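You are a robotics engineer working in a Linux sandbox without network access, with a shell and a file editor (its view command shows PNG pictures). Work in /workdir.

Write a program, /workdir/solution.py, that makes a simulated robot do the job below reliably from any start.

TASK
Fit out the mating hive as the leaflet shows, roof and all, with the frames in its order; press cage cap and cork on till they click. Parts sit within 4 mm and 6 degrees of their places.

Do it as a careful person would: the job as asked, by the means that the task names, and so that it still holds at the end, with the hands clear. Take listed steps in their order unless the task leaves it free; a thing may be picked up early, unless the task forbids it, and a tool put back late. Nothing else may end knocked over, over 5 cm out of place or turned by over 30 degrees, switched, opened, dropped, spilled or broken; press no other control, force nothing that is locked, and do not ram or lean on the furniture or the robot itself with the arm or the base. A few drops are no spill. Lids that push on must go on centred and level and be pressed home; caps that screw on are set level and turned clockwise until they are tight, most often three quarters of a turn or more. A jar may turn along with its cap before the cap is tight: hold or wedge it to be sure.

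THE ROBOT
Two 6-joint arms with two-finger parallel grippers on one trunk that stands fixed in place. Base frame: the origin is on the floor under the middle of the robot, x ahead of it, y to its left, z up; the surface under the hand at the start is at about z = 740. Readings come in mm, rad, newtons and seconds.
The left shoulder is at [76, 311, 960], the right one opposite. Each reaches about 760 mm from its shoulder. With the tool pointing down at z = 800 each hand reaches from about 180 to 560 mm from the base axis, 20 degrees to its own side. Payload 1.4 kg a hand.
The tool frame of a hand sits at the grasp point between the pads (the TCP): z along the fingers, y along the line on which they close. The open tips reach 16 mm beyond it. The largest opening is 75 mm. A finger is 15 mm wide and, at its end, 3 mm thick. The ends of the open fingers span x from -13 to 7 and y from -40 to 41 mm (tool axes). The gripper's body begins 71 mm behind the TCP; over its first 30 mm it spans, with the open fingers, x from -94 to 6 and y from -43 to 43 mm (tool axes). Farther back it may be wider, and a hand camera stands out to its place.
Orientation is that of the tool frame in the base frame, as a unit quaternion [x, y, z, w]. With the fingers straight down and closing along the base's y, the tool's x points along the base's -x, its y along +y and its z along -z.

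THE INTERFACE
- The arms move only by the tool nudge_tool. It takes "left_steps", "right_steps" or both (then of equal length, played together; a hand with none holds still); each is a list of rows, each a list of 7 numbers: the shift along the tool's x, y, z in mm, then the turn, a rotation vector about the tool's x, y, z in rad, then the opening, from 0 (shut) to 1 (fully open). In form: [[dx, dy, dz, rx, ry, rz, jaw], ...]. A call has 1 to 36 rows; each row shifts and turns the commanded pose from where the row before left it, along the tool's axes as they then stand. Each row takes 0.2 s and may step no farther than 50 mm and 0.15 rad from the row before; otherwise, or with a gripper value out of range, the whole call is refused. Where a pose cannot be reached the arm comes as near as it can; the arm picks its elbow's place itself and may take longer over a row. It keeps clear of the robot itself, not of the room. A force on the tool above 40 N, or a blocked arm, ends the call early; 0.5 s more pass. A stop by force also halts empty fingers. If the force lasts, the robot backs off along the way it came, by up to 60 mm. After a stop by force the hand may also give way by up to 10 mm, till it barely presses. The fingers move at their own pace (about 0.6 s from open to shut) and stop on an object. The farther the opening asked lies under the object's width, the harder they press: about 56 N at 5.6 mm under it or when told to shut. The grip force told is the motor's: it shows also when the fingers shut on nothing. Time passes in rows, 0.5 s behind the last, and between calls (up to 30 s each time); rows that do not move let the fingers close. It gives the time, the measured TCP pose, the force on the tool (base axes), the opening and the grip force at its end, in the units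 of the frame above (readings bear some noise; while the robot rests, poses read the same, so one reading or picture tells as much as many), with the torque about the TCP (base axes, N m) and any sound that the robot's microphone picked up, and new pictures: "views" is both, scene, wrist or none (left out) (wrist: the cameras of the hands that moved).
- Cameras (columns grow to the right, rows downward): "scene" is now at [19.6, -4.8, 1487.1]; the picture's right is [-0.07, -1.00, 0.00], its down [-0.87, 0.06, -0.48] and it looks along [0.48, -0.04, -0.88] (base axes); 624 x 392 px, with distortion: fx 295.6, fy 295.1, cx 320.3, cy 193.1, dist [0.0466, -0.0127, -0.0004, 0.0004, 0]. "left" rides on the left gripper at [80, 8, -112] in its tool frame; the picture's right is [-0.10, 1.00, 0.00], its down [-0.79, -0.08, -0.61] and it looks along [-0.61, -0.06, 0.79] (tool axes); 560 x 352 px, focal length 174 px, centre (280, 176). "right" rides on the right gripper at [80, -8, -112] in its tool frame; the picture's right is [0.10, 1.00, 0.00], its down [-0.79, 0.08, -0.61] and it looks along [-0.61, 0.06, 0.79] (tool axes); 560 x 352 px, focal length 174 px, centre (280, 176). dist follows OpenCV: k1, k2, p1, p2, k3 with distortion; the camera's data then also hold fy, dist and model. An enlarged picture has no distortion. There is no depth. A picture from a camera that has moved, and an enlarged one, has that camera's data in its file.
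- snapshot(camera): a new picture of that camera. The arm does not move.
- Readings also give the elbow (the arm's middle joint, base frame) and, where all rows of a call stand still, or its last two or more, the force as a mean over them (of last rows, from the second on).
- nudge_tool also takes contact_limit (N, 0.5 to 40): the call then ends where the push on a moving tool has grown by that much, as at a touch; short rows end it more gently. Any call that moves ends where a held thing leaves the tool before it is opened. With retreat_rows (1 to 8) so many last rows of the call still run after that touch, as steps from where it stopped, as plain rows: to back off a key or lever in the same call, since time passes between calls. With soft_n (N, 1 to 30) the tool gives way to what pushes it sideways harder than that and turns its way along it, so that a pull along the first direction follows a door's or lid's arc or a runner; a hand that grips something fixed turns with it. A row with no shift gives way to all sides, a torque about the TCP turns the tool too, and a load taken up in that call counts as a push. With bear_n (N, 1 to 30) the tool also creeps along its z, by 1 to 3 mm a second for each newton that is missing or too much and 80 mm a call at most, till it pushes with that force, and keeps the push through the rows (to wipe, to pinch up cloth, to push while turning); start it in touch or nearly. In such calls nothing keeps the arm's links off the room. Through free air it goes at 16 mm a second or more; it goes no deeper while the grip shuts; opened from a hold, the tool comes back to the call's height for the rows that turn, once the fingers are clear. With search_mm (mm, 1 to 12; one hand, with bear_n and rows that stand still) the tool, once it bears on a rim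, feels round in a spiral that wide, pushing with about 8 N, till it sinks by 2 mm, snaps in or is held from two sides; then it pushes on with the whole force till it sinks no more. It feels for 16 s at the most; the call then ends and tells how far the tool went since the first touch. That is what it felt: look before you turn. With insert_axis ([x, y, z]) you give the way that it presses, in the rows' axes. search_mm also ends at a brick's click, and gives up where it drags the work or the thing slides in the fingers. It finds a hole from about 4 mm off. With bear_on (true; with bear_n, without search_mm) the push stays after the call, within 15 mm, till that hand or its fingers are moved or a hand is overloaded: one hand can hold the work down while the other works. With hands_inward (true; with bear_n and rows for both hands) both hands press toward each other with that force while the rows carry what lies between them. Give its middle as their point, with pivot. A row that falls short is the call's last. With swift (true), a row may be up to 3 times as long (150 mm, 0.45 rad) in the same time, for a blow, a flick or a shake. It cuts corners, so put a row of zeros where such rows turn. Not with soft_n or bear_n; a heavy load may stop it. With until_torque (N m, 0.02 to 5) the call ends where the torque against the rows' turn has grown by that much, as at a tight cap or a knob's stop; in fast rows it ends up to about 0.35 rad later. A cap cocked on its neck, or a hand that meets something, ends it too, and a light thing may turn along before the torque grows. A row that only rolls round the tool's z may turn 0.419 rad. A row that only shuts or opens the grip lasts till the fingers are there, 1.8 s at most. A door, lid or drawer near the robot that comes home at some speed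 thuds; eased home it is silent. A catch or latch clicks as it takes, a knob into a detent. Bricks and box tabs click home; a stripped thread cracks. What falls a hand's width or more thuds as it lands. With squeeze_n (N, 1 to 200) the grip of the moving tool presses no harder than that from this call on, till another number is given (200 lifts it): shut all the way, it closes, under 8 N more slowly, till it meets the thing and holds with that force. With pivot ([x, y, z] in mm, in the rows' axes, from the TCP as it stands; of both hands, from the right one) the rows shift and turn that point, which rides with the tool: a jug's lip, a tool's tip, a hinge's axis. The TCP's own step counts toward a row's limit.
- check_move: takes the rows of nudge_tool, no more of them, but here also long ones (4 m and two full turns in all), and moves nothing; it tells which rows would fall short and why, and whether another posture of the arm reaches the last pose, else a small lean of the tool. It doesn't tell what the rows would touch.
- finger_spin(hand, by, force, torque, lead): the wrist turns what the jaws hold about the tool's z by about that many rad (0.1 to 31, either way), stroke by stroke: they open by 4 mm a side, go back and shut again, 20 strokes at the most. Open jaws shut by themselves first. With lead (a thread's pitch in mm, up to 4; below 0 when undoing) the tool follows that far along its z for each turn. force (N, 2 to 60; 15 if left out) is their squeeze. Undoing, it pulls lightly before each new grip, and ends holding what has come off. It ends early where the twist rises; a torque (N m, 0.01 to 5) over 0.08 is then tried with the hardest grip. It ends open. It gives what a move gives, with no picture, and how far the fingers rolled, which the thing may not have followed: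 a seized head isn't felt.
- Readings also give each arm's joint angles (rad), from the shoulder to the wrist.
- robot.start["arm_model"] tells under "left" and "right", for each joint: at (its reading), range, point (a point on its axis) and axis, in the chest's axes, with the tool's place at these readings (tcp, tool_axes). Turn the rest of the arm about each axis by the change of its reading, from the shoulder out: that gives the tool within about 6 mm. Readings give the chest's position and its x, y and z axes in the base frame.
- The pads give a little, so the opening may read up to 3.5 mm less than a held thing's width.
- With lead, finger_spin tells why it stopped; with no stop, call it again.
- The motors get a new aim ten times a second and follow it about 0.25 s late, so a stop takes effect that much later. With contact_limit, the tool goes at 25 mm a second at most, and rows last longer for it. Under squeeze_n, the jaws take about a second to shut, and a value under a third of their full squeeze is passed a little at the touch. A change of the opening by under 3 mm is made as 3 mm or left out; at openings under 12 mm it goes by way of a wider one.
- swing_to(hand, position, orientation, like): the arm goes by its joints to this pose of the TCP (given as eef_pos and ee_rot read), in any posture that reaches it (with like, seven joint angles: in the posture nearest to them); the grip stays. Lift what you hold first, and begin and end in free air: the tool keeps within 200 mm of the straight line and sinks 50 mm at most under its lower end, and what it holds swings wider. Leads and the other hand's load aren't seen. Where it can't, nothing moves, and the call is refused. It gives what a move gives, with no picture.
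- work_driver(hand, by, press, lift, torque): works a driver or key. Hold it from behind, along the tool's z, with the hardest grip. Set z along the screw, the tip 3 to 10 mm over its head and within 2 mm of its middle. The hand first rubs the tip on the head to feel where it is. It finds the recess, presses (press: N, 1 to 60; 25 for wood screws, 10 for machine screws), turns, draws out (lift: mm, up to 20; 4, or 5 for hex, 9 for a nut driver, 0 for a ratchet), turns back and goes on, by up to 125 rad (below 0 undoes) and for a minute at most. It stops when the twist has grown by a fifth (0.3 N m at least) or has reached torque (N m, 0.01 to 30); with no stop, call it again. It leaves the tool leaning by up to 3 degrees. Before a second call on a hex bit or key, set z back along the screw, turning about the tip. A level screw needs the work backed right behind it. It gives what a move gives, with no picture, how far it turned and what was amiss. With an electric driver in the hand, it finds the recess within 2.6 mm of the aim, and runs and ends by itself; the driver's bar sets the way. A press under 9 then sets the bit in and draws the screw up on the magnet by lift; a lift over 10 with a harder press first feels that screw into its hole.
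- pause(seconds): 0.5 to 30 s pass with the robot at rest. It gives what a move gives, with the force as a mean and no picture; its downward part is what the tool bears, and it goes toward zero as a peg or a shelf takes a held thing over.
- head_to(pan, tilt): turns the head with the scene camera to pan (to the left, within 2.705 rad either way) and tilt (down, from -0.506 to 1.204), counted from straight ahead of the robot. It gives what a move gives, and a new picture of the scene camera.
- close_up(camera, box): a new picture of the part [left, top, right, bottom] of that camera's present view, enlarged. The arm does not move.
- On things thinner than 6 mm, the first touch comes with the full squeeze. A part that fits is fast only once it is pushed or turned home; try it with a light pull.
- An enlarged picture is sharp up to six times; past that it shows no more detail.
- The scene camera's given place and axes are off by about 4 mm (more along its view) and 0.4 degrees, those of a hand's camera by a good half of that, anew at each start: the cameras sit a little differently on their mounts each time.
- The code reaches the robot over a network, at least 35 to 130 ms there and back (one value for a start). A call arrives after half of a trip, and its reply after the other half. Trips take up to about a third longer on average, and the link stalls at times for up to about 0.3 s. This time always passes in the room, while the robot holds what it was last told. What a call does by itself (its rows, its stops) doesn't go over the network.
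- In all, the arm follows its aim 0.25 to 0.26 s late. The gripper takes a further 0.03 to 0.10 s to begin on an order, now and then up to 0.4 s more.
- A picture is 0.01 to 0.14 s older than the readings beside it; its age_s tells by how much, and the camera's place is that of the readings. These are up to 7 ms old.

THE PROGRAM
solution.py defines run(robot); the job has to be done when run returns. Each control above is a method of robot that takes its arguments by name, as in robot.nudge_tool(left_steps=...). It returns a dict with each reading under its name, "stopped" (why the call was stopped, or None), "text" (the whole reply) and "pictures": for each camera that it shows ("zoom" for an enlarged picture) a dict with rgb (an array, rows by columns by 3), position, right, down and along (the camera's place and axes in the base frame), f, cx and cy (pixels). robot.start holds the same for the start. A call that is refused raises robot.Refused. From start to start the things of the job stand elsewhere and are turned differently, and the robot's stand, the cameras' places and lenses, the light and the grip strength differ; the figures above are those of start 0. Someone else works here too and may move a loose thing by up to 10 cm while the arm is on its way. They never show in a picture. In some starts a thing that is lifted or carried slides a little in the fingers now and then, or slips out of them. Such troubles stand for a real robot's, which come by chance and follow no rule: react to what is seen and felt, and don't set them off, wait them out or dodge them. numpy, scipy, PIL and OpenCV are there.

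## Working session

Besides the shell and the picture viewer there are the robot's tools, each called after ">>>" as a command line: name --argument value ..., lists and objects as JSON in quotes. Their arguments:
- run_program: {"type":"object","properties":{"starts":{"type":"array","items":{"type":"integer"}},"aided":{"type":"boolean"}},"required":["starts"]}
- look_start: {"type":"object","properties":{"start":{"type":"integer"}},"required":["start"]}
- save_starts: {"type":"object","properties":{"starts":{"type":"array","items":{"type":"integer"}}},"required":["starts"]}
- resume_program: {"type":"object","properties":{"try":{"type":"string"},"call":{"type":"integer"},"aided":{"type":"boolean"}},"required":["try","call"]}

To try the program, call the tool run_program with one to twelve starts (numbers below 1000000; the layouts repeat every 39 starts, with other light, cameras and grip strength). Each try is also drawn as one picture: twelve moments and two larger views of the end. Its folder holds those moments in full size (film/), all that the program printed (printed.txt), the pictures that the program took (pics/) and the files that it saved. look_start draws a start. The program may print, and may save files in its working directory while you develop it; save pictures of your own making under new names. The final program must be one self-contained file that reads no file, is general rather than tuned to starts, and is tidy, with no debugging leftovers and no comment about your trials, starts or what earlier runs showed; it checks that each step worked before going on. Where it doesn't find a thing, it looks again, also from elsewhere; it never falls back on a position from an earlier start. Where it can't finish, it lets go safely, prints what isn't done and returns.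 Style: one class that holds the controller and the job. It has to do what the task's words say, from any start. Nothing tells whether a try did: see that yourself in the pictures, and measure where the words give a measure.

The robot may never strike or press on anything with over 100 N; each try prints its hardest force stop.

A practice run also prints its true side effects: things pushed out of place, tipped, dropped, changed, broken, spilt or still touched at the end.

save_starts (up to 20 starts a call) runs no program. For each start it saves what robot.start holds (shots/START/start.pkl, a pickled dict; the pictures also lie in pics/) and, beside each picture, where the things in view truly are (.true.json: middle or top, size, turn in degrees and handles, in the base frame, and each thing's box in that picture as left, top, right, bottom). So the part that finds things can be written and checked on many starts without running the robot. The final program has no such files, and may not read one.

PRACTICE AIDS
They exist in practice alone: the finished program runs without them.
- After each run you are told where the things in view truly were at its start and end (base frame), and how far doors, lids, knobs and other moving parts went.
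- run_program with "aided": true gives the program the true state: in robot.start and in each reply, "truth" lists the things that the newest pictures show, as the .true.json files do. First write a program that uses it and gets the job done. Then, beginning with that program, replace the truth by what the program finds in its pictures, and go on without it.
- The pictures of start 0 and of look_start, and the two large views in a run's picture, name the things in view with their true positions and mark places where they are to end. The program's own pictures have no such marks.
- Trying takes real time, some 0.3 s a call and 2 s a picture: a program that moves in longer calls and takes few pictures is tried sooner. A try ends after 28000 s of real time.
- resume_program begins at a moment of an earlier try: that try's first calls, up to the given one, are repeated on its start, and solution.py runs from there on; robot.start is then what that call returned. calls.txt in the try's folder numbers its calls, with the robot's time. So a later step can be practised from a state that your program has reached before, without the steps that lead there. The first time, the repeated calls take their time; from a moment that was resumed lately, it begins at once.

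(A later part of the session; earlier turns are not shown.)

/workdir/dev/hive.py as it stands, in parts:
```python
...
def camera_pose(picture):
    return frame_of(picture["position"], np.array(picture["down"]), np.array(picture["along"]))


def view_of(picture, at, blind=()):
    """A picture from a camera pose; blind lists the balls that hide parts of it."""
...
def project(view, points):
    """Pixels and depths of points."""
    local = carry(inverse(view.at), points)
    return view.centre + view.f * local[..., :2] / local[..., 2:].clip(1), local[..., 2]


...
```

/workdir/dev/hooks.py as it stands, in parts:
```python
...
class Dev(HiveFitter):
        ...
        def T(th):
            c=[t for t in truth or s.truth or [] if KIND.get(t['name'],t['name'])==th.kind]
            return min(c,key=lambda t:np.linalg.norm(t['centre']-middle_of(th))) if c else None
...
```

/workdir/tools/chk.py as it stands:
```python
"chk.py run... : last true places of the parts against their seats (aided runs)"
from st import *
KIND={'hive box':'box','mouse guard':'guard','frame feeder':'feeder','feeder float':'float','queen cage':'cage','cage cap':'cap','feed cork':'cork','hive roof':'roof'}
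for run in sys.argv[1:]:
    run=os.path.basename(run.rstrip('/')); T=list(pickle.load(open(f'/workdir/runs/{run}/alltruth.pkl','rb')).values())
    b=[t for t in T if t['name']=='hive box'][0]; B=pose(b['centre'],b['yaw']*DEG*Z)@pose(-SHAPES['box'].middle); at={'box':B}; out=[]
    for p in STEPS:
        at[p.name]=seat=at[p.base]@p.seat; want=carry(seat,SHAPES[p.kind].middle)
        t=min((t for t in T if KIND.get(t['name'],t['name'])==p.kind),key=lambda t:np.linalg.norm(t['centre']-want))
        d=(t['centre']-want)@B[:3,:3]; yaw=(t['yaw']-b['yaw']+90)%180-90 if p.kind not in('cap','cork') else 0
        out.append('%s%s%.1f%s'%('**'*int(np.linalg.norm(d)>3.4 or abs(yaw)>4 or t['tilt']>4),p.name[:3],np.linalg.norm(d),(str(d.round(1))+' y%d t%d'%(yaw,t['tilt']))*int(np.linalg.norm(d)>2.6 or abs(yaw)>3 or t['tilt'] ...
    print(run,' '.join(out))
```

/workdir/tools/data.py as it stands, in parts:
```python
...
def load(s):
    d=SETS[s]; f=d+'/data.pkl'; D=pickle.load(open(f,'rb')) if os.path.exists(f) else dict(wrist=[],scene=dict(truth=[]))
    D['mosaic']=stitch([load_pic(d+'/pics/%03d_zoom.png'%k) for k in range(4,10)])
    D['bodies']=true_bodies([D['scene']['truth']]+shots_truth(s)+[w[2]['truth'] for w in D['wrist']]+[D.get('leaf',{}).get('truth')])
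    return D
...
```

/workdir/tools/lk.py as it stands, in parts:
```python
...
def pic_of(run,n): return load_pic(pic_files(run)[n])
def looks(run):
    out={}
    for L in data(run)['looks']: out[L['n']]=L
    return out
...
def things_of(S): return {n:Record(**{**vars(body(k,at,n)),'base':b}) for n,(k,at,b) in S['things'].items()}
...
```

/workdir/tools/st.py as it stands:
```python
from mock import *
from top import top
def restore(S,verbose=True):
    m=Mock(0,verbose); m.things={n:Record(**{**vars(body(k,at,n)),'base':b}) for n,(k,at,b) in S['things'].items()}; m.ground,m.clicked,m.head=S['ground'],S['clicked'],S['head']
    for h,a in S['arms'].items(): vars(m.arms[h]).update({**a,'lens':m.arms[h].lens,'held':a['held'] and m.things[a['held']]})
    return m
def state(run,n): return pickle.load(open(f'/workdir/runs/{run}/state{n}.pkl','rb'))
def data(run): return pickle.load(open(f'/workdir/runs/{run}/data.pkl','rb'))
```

View /tmp/m.png

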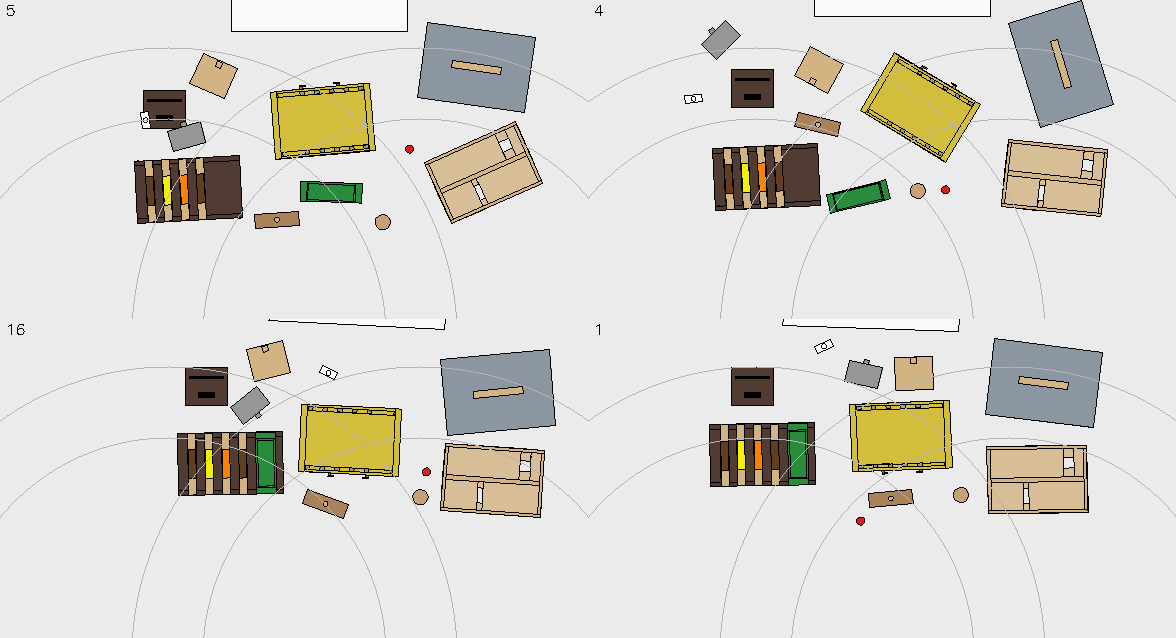

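```bash
cd /workdir; sed -n 1,235p src/50_find.py; sed -n 72,100p src/73_survey.py
```

```text
# ---------------------------------------------------------------- finding things in pictures

TABLE_AREA, FAR_SIDE = ((520, 0), (350, 620)), ((900, 0), (220, 400))  # the middle and half the size of where things lie
TABLE_HALF = np.array([363, 658, 0])
HANGING = TABLE + 10  # the foot of what hangs in the rack
FAIR, SURE = 0.3, 0.52  # credits of a find


def colour_odds(tone, paint, side):
    """Log odds that a tone is that of a paint on a level or an upright face, and not background."""
    def density(middle, spread):
        return np.exp(-0.5 * (((tone - middle) / spread) ** 2).sum(-1)) / np.prod(spread, axis=-1)

    background = 0.7 * density(PAINT_TONES[0], PAINT_SPREADS[0]) + 40
    own = density(PAINT_TONES[paint] + np.multiply.outer(side, SIDE_SHADE), PAINT_SPREADS[paint])
    return np.log(own / background + 0.15).clip(max=2)


def faces(view, bodies, thing, count):
    """Points spread over what shows of a body's faces: where, their paint, and whether they are upright."""
    corners = project(view, carry(thing.at, thing.shape.hull))[0].clip(-2000, 3000)
    steps = np.arange(8 * count)[:, None] * [0.7549, 0.5698] % 1
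    rays = rays_of(view, corners.min(0) + steps * np.ptp(corners, axis=0))
    far, who, _, _ = cast(view.at[:3, 3], rays, [thing])
    rays = rays[(who == 0) & ~in_the_dark(view.at[:3, 3] + far[:, None] * rays, bodies)][:count]
    far, who, paint, normal = cast(view.at[:3, 3], rays, [thing] + [other for other in bodies if other is not thing])
    points = view.at[:3, 3] + far[:, None] * rays
    seen = (who == 0) & in_sight(view, points)
    return Record(points=points[seen], paint=paint[seen], side=normal[seen, 2] < 0.5, share=seen.sum() / max(len(rays), 1))


def balanced(values, groups):
    """A mean that falls steeply where any one group's values are low."""
    counts = np.bincount(np.array(groups, int))
    means = (np.bincount(np.array(groups, int), values) + 0.1) / (counts + 1)
    return np.prod(means ** (counts / max(len(groups), 1))) * len(groups) / (len(groups) + 3)


def proof(views, bodies, thing):
    """How well the views bear a body out: by edges and by colour (each about 0 to 1), and how much of it shows."""
    edges, runs, colours, paints, share = [], [], [], [], 0
    others = [other for other in bodies if other is not thing]
    for number, view in enumerate(views):
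        marks, face = outline(view, bodies, [thing], 120), faces(view, bodies, thing, 150)
        if len(marks.points) and len(face.points):
            beside = [cast(view.at[:3, 3], rays_of(view, marks.pixels + side * marks.across), others)[1] for side in (-3, 3)]
            own = beside[0] == beside[1]
            places, weights = crossings(view, marks, 4)
            edges += list((weights * np.exp(-0.5 * places ** 2 / (1 + (0.6 * marks.scale[:, None]) ** 2))).max(1)[own])
            runs += list(4 * number + np.round(np.arctan2(*marks.across[own].T) * 4 / np.pi) % 4)
            seen = tones(sample(view.image, project(view, face.points)[0])) - view.table
            off = (seen - PAINT_TONES[face.paint] - np.outer(face.side, SIDE_SHADE)) / PAINT_SPREADS[face.paint]
            colours += list(1 / (1 + ((off ** 2).mean(1) / 3) ** 2))
            paints += list(face.paint)
            share = max(share, face.share)
    return Record(edges=balanced(edges, runs), colour=balanced(colours, paints), share=share)


def uncovered(view, known, above):
    """A mask of the pixels that show neither the robot nor known bodies; of the rack and its frames, only above a height."""
    covered = np.ones(view.size[::-1], np.uint8)
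    covered[1:-1, 1:-1] = 0
    for thing in known:
        lowest = above if thing.kind in ("rack", *FRAMES) else 0
        for corners in (carry(thing.at, part.corners) for part in thing.shape.pieces):
            pixels, depth = project(view, corners.clip([-np.inf, -np.inf, lowest]))
            if depth.min() > 5 and corners[:, 2].max() > lowest:
                cv2.fillConvexPoly(covered, cv2.convexHull(pixels.round().astype(np.int32)), 1)
    for pixel, depth, radius in zip(*project(view, view.blind[:, :3]), view.blind[:, 3]):
        if depth > radius:
            cv2.circle(covered, tuple(int(v) for v in pixel), int(radius * view.f / depth), 1, -1)
    return 1 - cv2.dilate(covered, np.ones((5, 5), np.uint8))


def resized(view, factor):
    image = cv2.resize(view.image, None, fx=factor, fy=factor, interpolation=cv2.INTER_AREA)
    return Record(**{**vars(view), "image": image, "f": view.f * factor, "centre": (view.centre + 0.5) * factor - 0.5,
                     "size": np.array(image.shape[1::-1])})


def evened(view, known):
    """A view with the shadows on the table evened out, and a map of how much of it looks like table."""
    small = resized(view, min(1, (view.at[2, 3] - TABLE) / view.f / 3))
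    tone, free = tones(small.image) - view.table, uncovered(small, known, TABLE)
    weight = np.exp(-0.5 * ((tone[..., 1:] / [0.05, 0.08]) ** 2).sum(-1)) * free * (np.abs(tone[..., 0] + 0.6) < 1)
    light, weight, free = (cv2.resize(cv2.GaussianBlur(np.float32(plane), (0, 0), 12), tuple(view.size))
                           for plane in (weight * tone[..., 0], weight, free))
    shade = (light / (weight + 0.02)).clip(max=0)[..., None]
    return Record(**{**vars(view), "image": np.float32((view.image + 8) * np.exp(-shade) - 8),
                     "table_share": (weight + 0.02) / (free + 0.02)})


def unexpected(view, known):
    """A mask of the pixels that don't look like the known body that should show there."""
    pixels = np.indices(view.size[::-1]).reshape(2, -1)[::-1].T
    _, who, paint, normal = cast(view.at[:3, 3], rays_of(view, pixels), known)
    off = (tones(view.image).reshape(-1, 3) - view.table - tone_of(paint, normal)) / PAINT_SPREADS[paint]
    odd = np.uint8((who >= 0) & ((off ** 2).mean(1) > 2.5)).reshape(view.size[::-1])
    return cv2.dilate(cv2.erode(odd, np.ones((3, 3), np.uint8)), np.ones((11, 11), np.uint8)) * uncovered(view, [], 0)


def heights_at(places, known):
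    """The level of the table, or of the known body on it, at some places."""
    eye = np.r_[places.mean(0), 2e4]
    return (eye[2] - cast(eye, unit(np.c_[places, np.full(len(places), TABLE + 50)] - eye), known)[0]).clip(TABLE)


def heap_of(thing, known):
    """The room that a lost thing may take up, lying on the table or on known bodies."""
    ground = heights_at(middle_of(thing)[:2] + list(product(range(-60, 61, 20), repeat=2)), known).max()
    return body("heap", pose((*middle_of(thing)[:2], ground + min(2 * np.linalg.norm(thing.shape.half), 90))))


def landing_heights(kind, known, near, reach):
    """A function that tells how far above the table a thing would come to lie, in an attitude and at some spots."""
    ends, size = SHAPES[kind].edges[:, :2], int(max(reach) + np.linalg.norm(SHAPES[kind].half)) // 3 + 4
    cells = np.indices((2 * size, 2 * size)).reshape(2, -1).T
    relief = cv2.erode(np.float32(heights_at(near + 3 * (cells - size), known)).reshape(2 * size, -1), np.ones((3, 3), np.uint8))
    dice = np.random.default_rng(0)
    ends, shares = ends[dice.integers(len(ends), size=50)], dice.uniform(size=(50, 1))
    own = np.r_[dice.permutation(SHAPES[kind].hull)[:16], shares * ends[:, 0] + (1 - shares) * ends[:, 1]]

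    def landing(turned, spots):
        points = carry(turned, own)
        row, column = (np.int32((points[:, k, None] + spots[:, k] - near[k]) / 3 + size + 0.5) for k in (0, 1))
        return (relief[row, column] - points[:, 2:]).max(0).clip(0)
    return landing


def clues(view, known, top, spots, fallen):
    """A coarse copy of a view, with its tones and its edges by direction; blank where a thing can't show."""
    small = resized(view, min(1, 0.7 * np.median(np.linalg.norm(spots - view.at[:3, 3], axis=1)) / view.f))
    small.free = uncovered(small, known, top) | (unexpected(small, known) if fallen else 0)
    small.tone = np.float32(tones(small.image) - view.table)
    gx, gy = (cv2.Sobel(small.tone * np.float32([1, 2, 2]), -1, *order) / 4 for order in ((1, 0), (0, 1)))
    xx, yy, xy = (gx * gx).sum(-1), (gy * gy).sum(-1), (gx * gy).sum(-1)
    strength, angle = np.sqrt(xx + yy), np.arctan2(2 * xy, xx - yy)
    strength = strength ** 2 / (strength ** 2 + 0.015) * small.free
    small.edges = [strength * np.exp(3 * np.cos(angle - k * np.float32(np.pi / 4)) - 3) for k in range(8)]
    return small


def candidates(view, known, kind, rests, near, reach, fallen):
    """The poses, resting in one of the given ways within reach of a place, in the order in which they suit a view.

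    A fallen thing may lie on known bodies.
    """
    form = SHAPES[kind]
    radius, middle = np.linalg.norm(form.half), carry(rests[0], form.middle)
    step = np.clip(radius / 11, 3, 9)
    spots = np.array(list(product(*[np.arange(c - r, c + r + 1, step) for c, r in zip(near, reach)], [0])))
    pixels, depth = project(view, spots + middle)
    border = radius * view.f / depth.clip(40)[:, None] / 2
    open_table = (sample(view.table_share, pixels) > 0.15) & (gaps(np.c_[spots + middle, 0 * depth], known, 1.0) > 0)
    spots = spots[(depth > 40) & ((pixels > -border) & (pixels < view.size + border)).all(1) & (open_table | fallen | (radius > 70))]
    if not len(spots):
        return
    small = clues(view, known, carry(rests[0], form.hull)[:, 2].max() - 8, spots + middle, fallen)
    landing = fallen and landing_heights(kind, known, near, reach)
    disc = cv2.getStructuringElement(cv2.MORPH_ELLIPSE, (int(0.6 * step) * 2 + 1,) * 2)
    maps = [cv2.blur(cv2.dilate(edge, disc), (3, 3)) for edge in small.edges]
    clutter = 0.12 + 0.8 * np.mean(maps, axis=0)
    maps = [2 * (edge - clutter) * small.free for edge in maps]
    paints = sorted({part.paint for part in form.pieces})
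    maps += [0.5 * colour_odds(small.tone, paint, side) * small.free for paint in paints for side in (0, 1)]
    maps, (height, width) = np.array(maps, np.float32).ravel(), small.free.shape
    lens = np.array([[small.f, 0, small.centre[0] + 0.5], [0, small.f, small.centre[1] + 0.5], [0, 0, 1]])
    lens, eye, found = lens @ view.at[:3, :3].T, view.at[:3, 3], []
    sight = eye - spots - middle
    cells = np.round(unit(sight)[:, :2] / 0.35) @ [1, 100]
    for rest in rests:
        sweep = full_turn(kind, rest)
        yaws = np.linspace(0, sweep, int(np.ceil(sweep * radius / step / 1.5)), endpoint=False)
        patterns = {}
        for cell in np.unique(cells):
            here = spots[cells == cell]
            toward = unit(sight[cells == cell].mean(0))
            for yaw in yaws:
                key = round(wrap(np.arctan2(toward[1], toward[0]) - yaw) / 0.4), round(np.arcsin(toward[2]) / 0.25)
                if key not in patterns:
                    patterns[key] = pattern(kind, rest, key[0] * 0.4, key[1] * 0.25)
                marks, face = patterns[key]
                turned = spin(Z, yaw)
                if fallen:
                    here[:, 2] = landing(turned @ rest, here)
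                base = np.float32((here - eye) @ lens.T)
                ends = project(small, carry(turned, np.array([marks[0], marks[0] + marks[1]])) + here.mean(0))[0]
                layer = np.r_[np.round(np.arctan2(*(ends[1] - ends[0]).T[::-1]) * 8 / np.pi + 4) % 8,
                              8 + 2 * np.searchsorted(paints, face.paint) + face.side].astype(np.int32)
                own = np.float32(carry(turned, np.r_[marks[0], face.points]) @ lens.T)
                nearness = 1 / np.maximum(own[:, 2:] + base[:, 2], 1)
                column, row = (((own[:, k, None] + base[:, k]) * nearness).clip(0, size - 1).astype(np.int32)
                               for k, size in enumerate((width, height)))
                score = maps.take(row * width + column + (layer * height * width)[:, None]).mean(0)
                for _ in range(3):
                    peak = here[score.argmax()].copy()
                    found.append((score.max(), peak, turned @ rest))
                    score[np.abs(here[:, 0] - peak[0]) + np.abs(here[:, 1] - peak[1]) < 4 * step] = 0
    best = []
    for score, spot, turned in sorted(found, key=lambda entry: -entry[0])[:300]:
        at = pose(spot) @ turned
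        if score > 0.02 and all(mismatch(kind, at, other) > 2.5 * step for other in best) and fits_in(kind, at, known, 2 * step):
            best.append(at)
            yield at


def fits_in(kind, at, known, overlap):
    """Whether a thing in a pose reaches no farther than so much into the known things."""
    form = SHAPES[kind]
    core = (form.middles + (form.halves - overlap).clip(0) * np.array(list(product((-1, 0, 1), repeat=3)))[:, None]).reshape(-1, 3)
    return (gaps(np.c_[carry(at, core), np.zeros(len(core))], known, 1.0) < -overlap / 3).mean() < 0.08


def pattern(kind, rest, azimuth, elevation):
    """Some edge points (with their directions) and face points of a resting thing, as seen from a direction."""
    thing = body(kind, rest)
    toward = np.array([np.cos(azimuth) * np.cos(elevation), np.sin(azimuth) * np.cos(elevation), np.sin(elevation)])
    view = Record(at=frame_of(carry(rest, thing.shape.middle) + 700 * toward, np.cross(toward, [0.01, 0, 1]), -toward),
                  f=1400, centre=np.full(2, 1000.0), size=np.full(2, 2000), blind=np.zeros((0, 4)))
    marks = outline(view, [thing], [thing], 60)
    some = np.linspace(0, len(marks.points) - 1, 40).astype(int)
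    return (marks.points[some], marks.tangents[some]), faces(view, [thing], thing, 24)


def mismatch(kind, first, second):
    """How far the corners of a thing lie apart in two poses, allowing for its symmetry."""
    hull = SHAPES[kind].hull
    return np.linalg.norm(carry(first @ likenesses(kind), hull) - carry(second, hull), axis=-1).max(-1).min()


def on_table(thing, shift, turn):
    """The play of a thing that may slide and turn on its support."""
    return [thing], freedoms(pose(carry(thing.at, thing.shape.middle)), [shift, shift, 0, 0, 0, turn])


            before = thing.at
            result = fit([view], self.obstacles(), [thing], [(self.riders(thing), on_table(thing, 4, 2 * DEG)[1])])
            if support(result, thing) < 0.3:
                self.shift(thing, before)
            if thing.kind in ("box", *CLEARING) and credit(proof([view], self.obstacles(), thing)) < FAIR:
                if self.refind(thing, [view], 125) < 0.15 and thing.kind != "box":
                    self.forget(thing)

    def worth_a_look(self, unseen, doubtful, uncalibrated):
        """Points that the next look should show, and how much each is needed."""
        marks = [(thing.at[:3, 3] + 1.02 * (corner - thing.at[:3, 3]), 0.3 * uncalibrated)
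                 for thing in self.obstacles() for corner in corners_of(thing)[:8]]
        marks += [(corners_of(thing).max(0) * Z + middle_of(thing) * [1, 1, 0], 60 * credit(thing.proof)) for thing in doubtful]
        spots = np.c_[TABLE_SPOTS, heights_at(TABLE_SPOTS, self.obstacles()) + 10]
        needs = (spots[:, 2] < TABLE + 15) * (0.1 if self.lost else 1.0)
        for heap in self.lost.values():
            needs += 3 * np.exp(-((TABLE_SPOTS - heap.at[:2, 3]) ** 2).sum(1) / 120 ** 2)
        return np.array([*spots, *(point for point, _ in marks)]), np.r_[needs * unseen, [need for _, need in marks]]

    def survey(self):
        """Looks over the table, from the head and then from the hands, till every part is found."""
        sharp, wide = self.overview()
        self.recheck(sharp)
        views, unseen, first = [sharp], np.ones(len(TABLE_SPOTS)), self.ground is None
        for turn in range(9):
            doubtful = self.seek(list(self.lost), views, SURE + 0.1 * (not turn) - 0.03 * turn, leanings if turn in (2, 3, 6) else rests_of)
            for name in LARGE:
                if name not in self.lost and (name != "feeder" or "rack" in self.things) and (first or name in PARTS):
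                    doubtful += self.seek([name], views + [wide] * (name == "leaflet"), FAIR - 0.02 * turn)
```

```bash
cd /workdir; sed -n 235,325p src/50_find.py; cat tools/lk.py | head -30; W=200 tools/lg.sh 032_start87 0 40 | head -30; ls runs/032_start87 | head -20; cat /tmp/m.txt
```

```text
def in_the_air(thing, shift, turn):
    """The play of a thing that may also be tilted or raised."""
    return [thing], freedoms(pose(middle_of(thing)), [shift] * 3 + [turn] * 3)


def tried(views, known, kind, at, play, turn, likelihood=1.0):
    """A thing fitted to views from a first pose, with its proof; None if there is no room for it there.

    The first view tells where it is, for the others may be off by a little.
    """
    thing, views = body(kind, at), [Record(**vars(view)) for view in views]
    leeway = [([view], freedoms(view.at, [4, 4, 3, 0, 0, 0])) for view in views[1:]]
    fit(views, known + [thing], [thing], [play(thing, 4, turn), *leeway], stages=(0, 1))
    thing.proof = proof(views, known + [thing], thing)
    thing.proof.edges *= likelihood
    return thing if fits_in(kind, thing.at, known, 6) and corners_of(thing)[:, 2].min() > TABLE - 4 else None


def search(views, known, kind, rests, near, reach, fallen=False):
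    """The best supported pose of a thing near a place, with its proof; None if nothing there resembles it."""
    views, found = [evened(view, known) for view in views], []
    for view in views:
        for rank, at in zip(range(16), candidates(view, known, kind, rests, near, reach, fallen)):
            if rank > 4 and any(found) and credit(best_of(found).proof) > SURE:
                break
            found.append(tried(views, known, kind, at, on_table, 5 / np.linalg.norm(SHAPES[kind].half)))
            found.append(fallen and tried(views, known, kind, at, in_the_air, 10 * DEG, 0.85))
    return best_of(found)


def best_of(finds):
    return max(filter(None, finds), key=lambda thing: credit(thing.proof), default=None)


def credit(shown):
    return shown.edges * shown.colour ** 0.5 * min(1, 0.5 + shown.share)


def find(views, known, kind):
    """Looks all over the table for a thing as it usually stands; frames and feeder may hang in the rack."""
    frames = [thing.at[:2, 3] for thing in known if thing.kind in FRAMES and not thing.base]
    row = (np.mean(frames, axis=0), (125, 125)) if frames else TABLE_AREA
    if kind in FRAMES:
        top = search(views, known, kind + " top", [pose(HANGING * Z)], *row)
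        return top and Record(**vars(body(kind, top.at)), proof=top.proof)
    for rack in (thing for thing in known if thing.kind == "rack" and kind == "feeder"):
        found = search(views, known, kind, [pose(HANGING * Z)], rack.at[:2, 3], (130, 130))
        if found and credit(found.proof) > FAIR and (np.abs(carry(inverse(rack.at), found.at[:3, 3])[:2]) < [115, 25]).all():
            return found
    return search(views, known, kind, rests_of(kind)[:1], *{"rack": row, "leaflet": FAR_SIDE}.get(kind, TABLE_AREA))


def find_table(view):
    """The lines (outward normal and offset) that bound the table's top, whose outline parts the colours best."""
    sides = np.array([X, Y, -X, -Y])
    outward = np.repeat(sides, 30, axis=0)
    rim = (outward + np.cross(Z, outward) * np.tile(np.linspace(-0.95, 0.95, 30), 4)[:, None]) * TABLE_HALF
    places = np.array(list(product(range(450, 820, 6), range(-240, 241, 6), [TABLE], np.arange(-4, 5, 2) * DEG)))
    tops = pose(places[:, :3], np.outer(places[:, 3], Z))
    inner, outer = (tones(sample(view.image, project(view, carry(tops, rim + off * outward))[0])) for off in (-8, 8))
    top = tops[np.linalg.norm((inner - outer) * [1, 3, 3], axis=-1).clip(max=0.5).mean(1).argmax()]
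    normals = sides @ top[:3, :3].T
    return np.c_[normals[:, :2], -normals @ top[:3, 3] - np.abs(sides) @ TABLE_HALF]


def visible(view, bodies, points):
    offsets = points - view.at[:3, 3]
    return in_sight(view, points) & (cast(view.at[:3, 3], unit(offsets), bodies)[0] > np.linalg.norm(offsets, axis=1) - 1)


def sharpness(view, bodies, points):
    """How well (0 to 1) a view would show small things at some points."""
    return visible(view, bodies, points) * (1.3 * view.f / np.linalg.norm(points - view.at[:3, 3], axis=1)).clip(max=1)


def choose_viewpoint(arm, points, needs, obstacles, heaps, dice):
    """The tool pose from which a hand's camera shows the neediest points best, and its merit."""
    tips = dice.uniform((220, -600, 850), (660, 600, 1040), (4000, 3))
    azimuths = np.arctan2(*(tips - shoulder(arm.hand)).T[1::-1])
    tools = (pose(tips) @ spin(Z, azimuths) @ spin(Y, np.pi - dice.uniform(-0.3, 0.8, len(tips)))
             @ spin(Z, dice.uniform(-1.6, 1.6, len(tips))))
    tools = tools[solve(arm.hand, tools)[1] > 0.25][:600]
    hands = carry_balls(tools, hand_balls(arm.hand, arm.opening))
    balls = np.concatenate([hands, arm_balls(arm.hand, solve(arm.hand, tools)[0])[:, 3:]], 1)
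    clear = np.flatnonzero((gaps(balls, obstacles, 50.0).min(1) > 45) & (gaps(balls, heaps).min(1) > 10) & (off_robot(balls) > 25))
    views = [Record(**{**vars(arm.lens), "at": tools[k] @ arm.mount, "blind": hands[k, :2 * len(FINGER)]}) for k in clear]
    likely = np.argsort([-needs @ sharpness(view, [], points) for view in views])[:60]
    merit, best = max((needs @ sharpness(views[k], obstacles, points), k) for k in likely)
    return Record(arm=arm, tool=tools[clear[best]], merit=merit)
"lk.py k run:n,n ... : recorded looks with the fitted outlines (k = enlargement; negative = no outlines)"
from st import *
@cache
def pic_files(run):
    F=sorted((f for f in glob.glob(f'/workdir/runs/{run}/pics/*.png') if not os.path.basename(f).startswith('000')),key=lambda f:int(os.path.basename(f).split('_')[0]))
    N=[l[0] for l in data(run)['log'] if l[1] in('snapshot','close_up','head_to')]
    assert len(F)==len(N),(len(F),len(N)); return dict(zip(N,F))
def pic_of(run,n): return load_pic(pic_files(run)[n])
def looks(run):
    out={}
    for L in data(run)['looks']: out[L['n']]=L
    return out
def views_of(run,L):
    V=L['views']
    for k,v in enumerate(V):
        p=pic_of(run,L['n']-len(V)+1+k); v.image=view_of(p,v.at).image; v.raw=p['rgb']
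    return V
def things_of(S): return {n:Record(**{**vars(body(k,at,n)),'base':b}) for n,(k,at,b) in S['things'].items()}
if __name__=='__main__':
    ims=[]; k=float(sys.argv[1])
    for a in sys.argv[2:]:
        run,ns=a.split(':'); LL=looks(run)
        for n in ns.split(','):
            L=LL[int(n)]
            for v in views_of(run,L): v.image=v.raw.astype(np.float32); ims.append(draw(v,list(things_of(L['post']).values()) if k>0 else [],k=abs(k)))
    mont(ims,'/tmp/m.png',2)
0|0 SURVEY
11|35 look r [-3.3 -6.4 -2.8] 0.72 
12|35 look r [0.2 -0.3 -0.2] 0.72 
16|53 look l [-1.4 0 1.1] 0.67 
17|53 look l [0.8 0.3 0.2] 0.67 
20|65 look l [0.7 -3 0.8] 0.67 
22|65 STOP float [490 580 740]
22|65 PINCH float left cost 8.2 open [37 37] tool [0 -4 45] z [-5 -4 -8] at [233 146 782]
24|119 look l [2.7 -0.7 -0.5] 0.66 
26|122 look l [0.2 -1.5 -0.7] 0.64 float 0.67 err[-2.4 -2.2 0]
28|125 settle 2.9>1.2/1
29|125 look l [0.5 -0.2 1.3] 0.77 float 0.77 err[-3 -3.7 0]
32|129 settle 3.6>1.0/2
35|133 settle 2.2>1.0/1
36|134 opening 10.7
39|143 look l [-2.5 -0.2 -3.4] grip[0 1 0 0 0 1] 0.61 float 0.61 err[1.8 -2.9 -2.8] tilt 1/1
40|144 settle 5.7>1.0/1
alltruth.pkl
calls.txt
data.pkl
film
film.png
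leaf.png
log.txt
pics
printed.txt
solution.py
state0.pkl
state1016.pkl
state1042.pkl
state1070.pkl
state1092.pkl
state1123.pkl
state1153.pkl
state1184.pkl
state119.pkl
state1210.pkl
```

```bash
cd /workdir; grep seek runs/032_start87/log.txt | head -16 | cut -c1-220; cd tools; cat > /tmp/t3.py <<'EOF'
import sys; sys.path[:0]=['/workdir/tools']
from lk import *
run='032_start87'
S=pickle.load(open(f'/workdir/runs/{run}/state22.pkl','rb')); T=things_of(S)
print(T['guard'].at.round(2)); A=pickle.load(open(f'/workdir/runs/{run}/alltruth.pkl','rb')); print(A['mouse guard']); print(A['parts block'])
ims=[]
for n in (20,21):
    p=pic_of(run,n); ims.append(p['rgb'][...,::-1])
cv2.imwrite('/tmp/m.png',np.hstack([cv2.resize(i,(700,440)) for i in ims]))
EOF
python3 /tmp/t3.py
```

```text
9|9   seek box 0.55 err[0.4 -3.3 0.5]
9|9   seek roof 0.68 err[-0.1 -5.2 0]
9|9   seek crown boa 0.66 err[-1.8 -3.7 0]
9|9   seek leaflet 0.41 
9|9   seek foundatio 0.59 err[2.5 -0.1 0]
9|9   seek honey fra 0.61 err[2.2 -0.1 0]
9|9   seek brood fra 0.64 err[1.8 -0.1 0]
9|9   seek second br 0.60 err[1.8 -0.4 0]
9|9   seek rack 0.32 err[2.3 -0.4 0]
9|9   seek feeder 0.78 err[1.5 -1.7 0]
9|9   seek parts blo 0.80 err[3.2 -1.1 0]
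9|9   seek cap 0.61 err[-4 -5.3 0] ; cage 0.59 err[-1.5 -4.5 0.5] ; float 0.58 err[-3.4 -3.3 0] ; landing b 0.58 err[-1.7 -3.7 0] ; ?cork 0.51 err[-2.9 -4 0] ; ?guard 0.18 err[355.9 -860.5 -13.7] tilt 29/60
13|35   seek cork 0.50 err[-2.9 -4.1 0] ; ?guard 0.18 err[355.6 -806.1 -13.7] tilt 29/60
18|53   seek ?guard 0.20 err[-198.8 44.8 -13.7] tilt 29/60
21|65   seek guard 0.45 err[11.2 -14 15] tilt 29/156
[[ -0.45  -0.84   0.31 507.62]
 [ -0.89   0.37  -0.27 476.39]
 [  0.11  -0.4   -0.91 795.39]
 [ -0.     0.    -0.     1.  ]]
{'name': 'mouse guard', 'centre': [516.0, 478.0, 760.0], 'size': [80.0, 26.0, 56.0], 'yaw': -114.0, 'tilt': 29, 'foot_top_z': [729.0, 791.0]}
{'name': 'parts block', 'centre': [461.0, 443.0, 752.0], 'size': [100.0, 90.0, 24.0], 'yaw': -88.0, 'tilt': 0, 'foot_top_z': [740.0, 764.0]}
```

View /tmp/m.png

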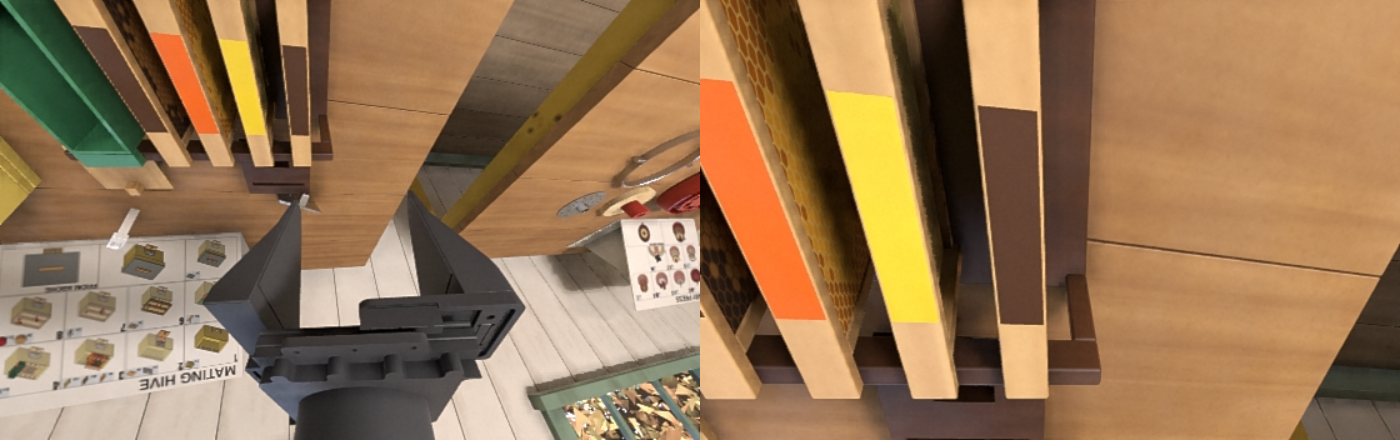

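```bash
cd /workdir/tools; cat > /tmp/t3.py <<'EOF'
import sys; sys.path[:0]=['/workdir/tools']
from lk import *
run='032_start87'
LL=looks(run); ns=[n for n,L in LL.items() if L['unsure']=='guard']; print(ns[:20])
ims=[]
for n in (2,3,4,5,6,7):
    p=pic_of(run,n); v=view_of(p,camera_pose(p)); px=project(v,np.array([[516.,478,760]]))[0][0]
    if (px>0).all() and (px<v.size).all():
        x,y=px.astype(int); im=cv2.copyMakeBorder(p['rgb'][...,::-1],100,100,100,100,0)[y:y+200,x:x+200]; ims.append(cv2.resize(im,(500,500),interpolation=cv2.INTER_CUBIC))
cv2.imwrite('/tmp/m.png',np.hstack(ims))
EOF
python3 /tmp/t3.py; grep -n guard ../runs/032_start87/log.txt | sed -n 5,25p | cut -c1-200; cat /tmp/m.txt
```

```text
[]Traceback (most recent call last):
  File "/tmp/t3.py", line 7, in <module>
    p=pic_of(run,n); v=view_of(p,camera_pose(p)); px=project(v,np.array([[516.,478,760]]))[0][0]
  File "/workdir/tools/lk.py", line 8, in pic_of
    def pic_of(run,n): return load_pic(pic_files(run)[n])
                                       ~~~~~~~~~~~~~~^^^
KeyError: 2
```

View /tmp/m.png

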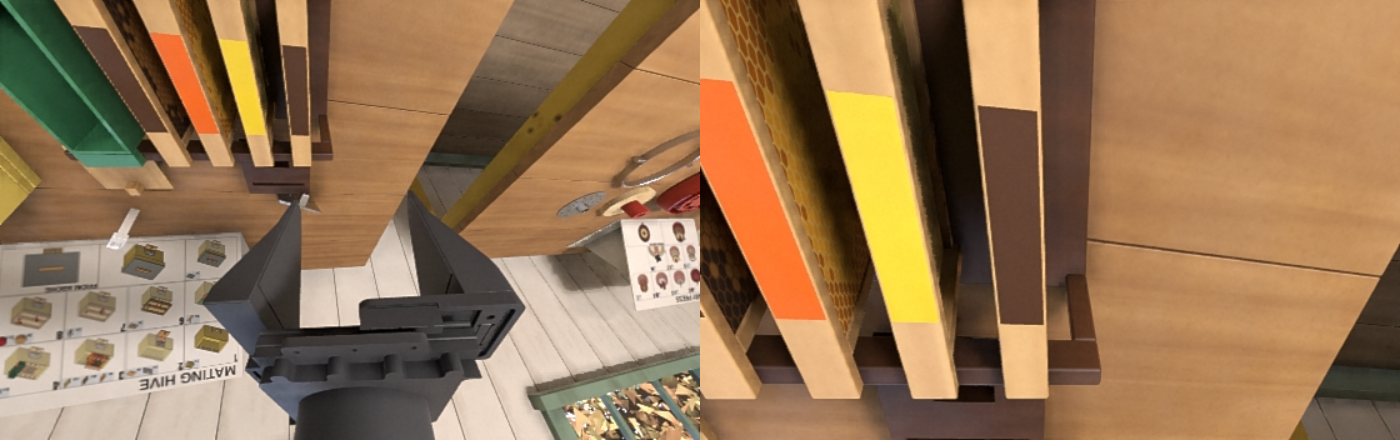

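```bash
cd /workdir/tools; sed -i 's/for n in (2,3,4,5,6,7):/for n in sorted(pic_files(run))[1:7]:/' /tmp/t3.py; python3 /tmp/t3.py; grep -n guard ../runs/032_start87/log.txt | sed -n 5,25p | cut -c1-200; cat /tmp/m.txt
```

```text
[]
```

View /tmp/m.png

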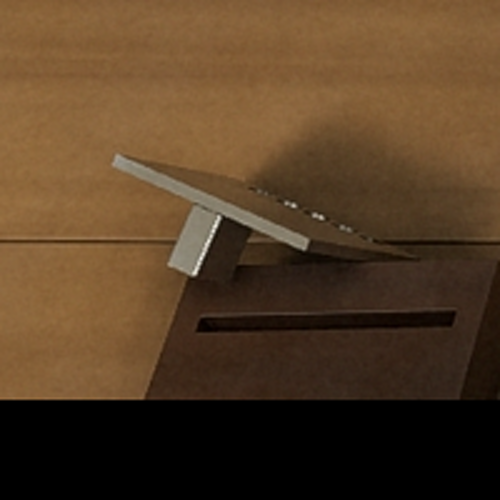

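```bash
cd /workdir/tools; export OMP_NUM_THREADS=1; ls ../runs | tail -40 | tr '\n' ' '; python3 chk.py ../runs/02[7-9]* ../runs/03[0-2]* 2>&1 | cut -c1-260 | tail -40; cat /tmp/m.txt
```

```text
027_start2 027_start20 027_start29 027_start7 028_start2 028_start20 028_start29 028_start9 029_start0 029_start20 029_start29 029_start9 030_start0 030_start13 030_start20 030_start21 030_start28 030_start4 030_start5 030_start9 031_start53 031_start54 031_start62 031_start63 031_start64 031_start65 031_start70 031_start74 032_start78 032_start81 032_start82 032_start83 032_start87 032_start91 032_start94 032_start99 033_start23 033_start26 033_start33 033_start35 027_start2 lan1.3 gua0.7 fou2.5 bro1.9 sec1.0 hon1.3 fee2.0 **flo5.0[-3.6 -3.3  1. ] y-1 t0 cro1.8 cag1.3 cor1.9 **cap33.6[-24.5   4.7  22.5] y0 t14 **roo349.3[ 142.   293.  -126.5] y47 t0
027_start20 lan1.0 **gua627.1[111.6 615.2 -48.5] y65 t60 **fou294.3[ 56.7 287.6 -26.5] y-83 t0 **bro212.3[ 32.2 208.1 -26.5] y-83 t0 **sec209.9[ -4.3 208.1 -26.5] y-83 t0 **hon253.1[-44.2 247.8 -26.5] y-83 t0 **fee176.3[-82.8 153.4 -26.5] y-83 t0 **flo480.5[-1
027_start29 lan1.6 **gua16.1[-4.5  0.1 15.5] y1 t39 **fou392.5[-130.7 -369.2  -26.5] y49 t0 **bro329.7[-112.6 -308.8  -26.5] y49 t0 **sec343.9[-149.1 -308.8  -26.5] y49 t0 **hon399.5[-209.7 -339.   -26.5] y49 t0 **fee332.7[-196.6 -267.2  -26.5] y49 t0 **flo380
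027_start7 lan1.0 gua0.8 fou0.7 bro1.2 sec0.9 hon1.1 fee1.9 flo1.1 cro1.3 cag1.3 cor1.2 cap1.4 roo1.3
028_start2 lan0.6 gua1.5 fou0.7 bro1.8 sec2.0 hon0.5 fee1.7 flo2.9[-2.2 -1.5  1. ] y0 t0 cro1.1 cag1.5 cor1.8 cap1.5 roo1.2
028_start20 lan1.3 gua0.6 fou1.0 bro0.9 sec0.7 hon1.3 fee2.5 flo3.3[-2.3  2.1  1. ] y-1 t0 **cro327.5[   4.3  298.6 -134.5] y-85 t0 **cag493.6[ -88.6 -478.   -85. ] y47 t0 **cor248.6[  45.6 -205.4 -132.5] y0 t0 **cap210.2[  13.6  147.1 -149.5] y0 t0 **roo345.4
028_start29 lan1.2 gua0.7 fou1.2 bro1.5 **sec36.6[-36.6   1.5   0.5] y0 t0 **hon334.8[-305.9 -133.6  -26.5] y-3 t0 **fee288.5[-231.1 -170.6  -26.5] y-18 t0 **flo611.9[-384.6 -474.3  -40. ] y-29 t0 **cro384.5[ 233.4  274.3 -134.5] y64 t0 **cag492.7[-143.2 -463.
028_start9 **lan252.3[-229.5  104.9   -5.9] y13 t0 **gua494.8[-480.5  113.4  -33.5] y-14 t29 **fou367.8[-319.3 -180.5  -26.5] y14 t0 **bro320.5[-276.  -160.7  -26.5] y14 t0 **sec352.4[-312.5 -160.7  -26.5] y14 t0 **hon422.6[-385.7 -170.6  -26.5] y14 t0 **fee37
029_start0 **lan312.1[-216.5  224.8   -5.9] y73 t0 **gua499.2[-304.3  392.8  -48.5] y84 t60 **fou268.3[-267.    -1.2  -26.5] y-14 t0 **bro226.7[-224.2  -20.7  -26.5] y-14 t0 **sec262.9[-260.7  -20.7  -26.5] y-14 t0 **hon334.4[-333.2  -11.   -26.5] y-14 t0 **fe
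029_start20 **lan301.7[-238.   185.3   -5.9] y81 t0 **gua530.5[-522.    81.5  -48.5] y68 t60 **fou281.2[-269.8  -74.5  -26.5] y2 t0 **bro236.8[-224.2  -71.5  -26.5] y2 t0 **sec271.6[-260.7  -71.5  -26.5] y2 t0 **hon344.1[-335.1  -73.5  -26.5] y2 t0 **fee299.6[
029_start29 lan1.2 gua0.8 fou0.6 bro1.4 sec1.7 hon1.3 fee1.0 flo1.4 cro2.5 cag1.9 cor1.4 **cap239.9[-152.4  109.6 -149.5] y0 t0 **roo265.2[ -11.4  232.8 -126.5] y70 t0
029_start9 lan1.0 **gua438.7[-207.8 -384.9  -33.5] y-73 t29 **fou450.7[  67.1 -444.9  -26.5] y85 t0 **bro369.2[  40.2 -366.1  -26.5] y85 t0 **sec367.1[   3.7 -366.1  -26.5] y85 t0 **hon407.3[ -33.9 -405.1  -26.5] y85 t0 **fee600.6[-155.9 -578.9  -36.5] y51 t0 
030_start0 lan0.9 **gua490.5[-486.9   33.2  -48.5] y-2 t60 **fou335.9[-160.5 -294.   -26.5] y46 t0 **bro276.1[-139.3 -236.9  -26.5] y46 t0 **sec296.2[-175.8 -236.9  -26.5] y46 t0 **hon357.0[-237.7 -265.   -26.5] y46 t0 **fee599.1[-373.5 -467.   -36.5] y-7 t0 *
030_start13 lan0.7 **gua476.9[-386.4 -275.3  -48.5] y26 t60 **fou302.1[-150.1 -260.8  -26.5] y33 t0 **bro249.1[-118.3 -217.6  -26.5] y33 t0 **sec268.4[-154.8 -217.6  -26.5] y33 t0 **hon328.1[-222.7 -239.5  -26.5] y33 t0 **fee270.3[-193.4 -186.9  -26.5] y33 t0 
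030_start20 lan1.2 gua1.3 fou0.9 bro0.7 sec1.2 hon1.8 fee2.4 flo1.8 cro2.9[-2.5  1.3  0.5] y0 t0 **cag3.6[-2.8  2.1  0. ] y0 t0 **cor3.9[-3.6  1.3  0.5] y0 t0 **cap3.6[-2.8  2.1  0.5] y0 t0 roo0.8
030_start21 lan0.5 gua1.3 fou1.7 bro1.2 sec1.5 hon1.3 fee2.9[-1.6 -2.4  0.5] y0 t0 **flo4.7[-3.8 -2.6  1. ] y0 t0 cro0.9 cag1.4 **cor462.0[ 384.6  219.1 -132.5] y0 t0 **cap261.2[ 204.6   63.3 -149.5] y0 t0 **roo358.3[ 175.8  285.4 -126.5] y26 t0
030_start28 lan0.7 gua0.7 fou0.7 bro1.5 sec0.7 hon1.0 fee1.9 flo3.0[-1.7  2.3  1. ] y0 t0 cro0.6 cag0.2 cor0.8 cap0.6 roo0.8
030_start4 **lan6.2[-1.7 -5.9  0.1] y-2 t2 **gua372.6[-282.3  239.9  -40.5] y44 t90 **fou276.5[-274.4  -22.1  -26.5] y7 t0 **bro228.0[-226.2  -11.7  -26.5] y4 t0 **sec264.2[-261.6   25.4  -26.5] y3 t0 **hon341.3[-339.8  -18.   -26.5] y8 t0 **fee418.5[-310.1  2
030_start5 **lan19.9[ -2.  -19.8  -0.9] y-5 t3 gua0.9 fou2.4 bro1.5 sec2.1 hon1.2 fee1.0 flo1.1 cro1.0 cag1.3 cor2.0 cap1.4 roo1.8
030_start9 lan1.7 gua0.6 fou1.3 bro0.9 sec1.1 hon2.2 fee1.5 flo1.0 cro1.8 cag1.8 **cor170.2[  69.8  -80.9 -132.5] y0 t0 **cap359.4[ -25.9  325.8 -149.5] y0 t0 **roo463.8[ -18.1  445.8 -126.5] y-21 t0
031_start53 lan1.6 gua1.4 fou1.6 bro1.6 sec1.2 hon1.2 fee0.6 flo1.4 cro1.6 cag1.6 cor1.4 cap1.7 roo0.9
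031_start54 lan0.3 gua0.8 fou0.8 bro0.5 sec0.7 hon2.1 fee1.6 **flo3.8[-2.5 -2.7  1. ] y-1 t0 cro1.3 cag1.9 cor1.6 cap2.0 roo1.0
031_start62 lan1.6 gua0.6 fou1.6 bro0.5 sec1.0 hon0.8 fee0.9 flo1.7 cro1.5 cag2.4 cor3.3[-3.2  0.4  0.5] y0 t0 cap2.5 roo0.9
031_start63 lan1.0 gua1.2 fou1.2 bro1.4 sec1.8 hon0.9 fee2.0 flo1.1 cro1.3 cag1.6 cor2.9[-2.7 -1.1  0.5] y0 t0 cap1.6 roo0.8
031_start64 lan1.4 gua0.8 fou2.4 bro1.8 sec1.4 hon1.1 fee1.3 flo2.3 cro1.2 cag0.4 cor1.9 cap0.7 roo2.0
031_start65 lan0.7 gua1.3 fou1.5 bro1.4 sec1.4 hon0.6 fee0.9 flo2.4 cro1.1 cag1.7 cor2.3 cap1.8 roo2.0
031_start70 lan1.2 gua0.6 fou0.8 bro0.7 sec0.8 hon0.9 fee2.4 flo2.5 cro0.9 cag1.9 cor0.8 cap2.0 roo2.3
031_start74 lan1.7 gua0.5 fou0.5 bro1.2 sec1.5 hon0.9 fee1.8 flo2.6[-1.8  1.6  1. ] y-1 t0 cro1.3 cag0.5 cor1.1 cap0.7 roo1.1
032_start78 lan1.3 gua0.8 fou1.9 bro0.9 sec1.1 hon0.8 fee1.8 flo2.7[0.3 2.5 1. ] y0 t0 cro1.9 cag1.3 cor1.4 cap1.4 roo1.0
032_start81 lan1.1 gua1.0 fou2.3 bro1.0 sec0.9 hon1.7 fee1.8 flo1.4 cro1.8 cag3.0[-0.8  2.9  0. ] y0 t0 cor2.6 cap3.0[-0.8  2.9  0.5] y0 t0 roo0.6
032_start82 lan0.5 **gua565.6[-561.4   49.3  -48.5] y79 t60 **fou322.2[-187.2 -260.8  -26.5] y44 t0 **bro264.0[-163.9 -205.3  -26.5] y44 t0 **sec288.1[-200.4 -205.3  -26.5] y44 t0 **hon352.9[-263.7 -233.1  -26.5] y44 t0 **fee147.9[ 77.  121.  -36.5] y41 t0 **f
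032_start83 **lan17.4[ -1.2 -17.3  -0.9] y-5 t3 **gua552.0[-473.1 -280.2  -48.5] y-22 t60 **fou322.7[-176.4 -268.8  -26.5] y39 t0 **bro265.6[-148.5 -218.6  -26.5] y39 t0 **sec287.6[-185.  -218.6  -26.5] y39 t0 **hon350.5[-250.6 -243.7  -26.5] y39 t0 **fee226.6
032_start87 **lan15.1[  2.3 -14.9  -0.9] y4 t3 **gua413.4[-230.2 -341.7  -33.5] y58 t29 **fou426.0[  64.2 -420.3  -26.5] y86 t0 **bro343.3[  36.  -340.4  -26.5] y86 t0 **sec341.4[  -0.5 -340.4  -26.5] y86 t0 **hon383.2[ -37.5 -380.4  -26.5] y86 t0 **fee382.9[-
032_start91 lan0.9 gua0.7 fou2.2 bro1.0 sec1.0 hon1.7 fee2.7[-1.8 -1.9  0.5] y0 t0 **flo4.7[-4.  -2.3  1. ] y-1 t0 cro2.7[ 1.  -2.5  0.5] y-1 t0 cag1.6 **cor3.8[ 0.5 -3.7  0.5] y0 t0 cap1.7 roo1.1
032_start94 **lan368.9[-294.6  221.8   -5.9] y37 t0 **gua309.7[232.7 198.5 -48.5] y86 t60 **fou280.4[-238.3 -145.4  -26.5] y28 t0 **bro221.6[-159.6 -151.4  -26.5] y27 t0 **sec249.2[-196.1 -151.4  -26.5] y27 t0 **hon334.2[-308.1 -126.9  -26.5] y28 t0 **fee668.6
032_start99 lan0.9 gua0.8 fou1.8 bro1.3 sec1.7 hon1.6 fee3.0[-2.5 -1.6  0.5] y0 t0 flo2.9[-2.7  0.6  1. ] y0 t0 cro0.7 cag1.7 cor1.5 cap1.8 roo2.6[-2.3  1.1  0.5] y0 t0
```

```bash
cd /workdir/tools; export OMP_NUM_THREADS=1; cat chk.py; cat /tmp/m.txt
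```

```text
"chk.py run... : last true places of the parts against their seats (aided runs)"
from st import *
KIND={'hive box':'box','mouse guard':'guard','frame feeder':'feeder','feeder float':'float','queen cage':'cage','cage cap':'cap','feed cork':'cork','hive roof':'roof'}
for run in sys.argv[1:]:
    run=os.path.basename(run.rstrip('/')); T=list(pickle.load(open(f'/workdir/runs/{run}/alltruth.pkl','rb')).values())
    b=[t for t in T if t['name']=='hive box'][0]; B=pose(b['centre'],b['yaw']*DEG*Z)@pose(-SHAPES['box'].middle); at={'box':B}; out=[]
    for p in STEPS:
        at[p.name]=seat=at[p.base]@p.seat; want=carry(seat,SHAPES[p.kind].middle)
        t=min((t for t in T if KIND.get(t['name'],t['name'])==p.kind),key=lambda t:np.linalg.norm(t['centre']-want))
        d=(t['centre']-want)@B[:3,:3]; yaw=(t['yaw']-b['yaw']+90)%180-90 if p.kind not in('cap','cork') else 0
        out.append('%s%s%.1f%s'%('**'*int(np.linalg.norm(d)>3.4 or abs(yaw)>4 or t['tilt']>4),p.name[:3],np.linalg.norm(d),(str(d.round(1))+' y%d t%d'%(yaw,t['tilt']))*int(np.linalg.norm(d)>2.6 or abs(yaw)>3 or t['tilt']>3)))
    print(run,' '.join(out))
```

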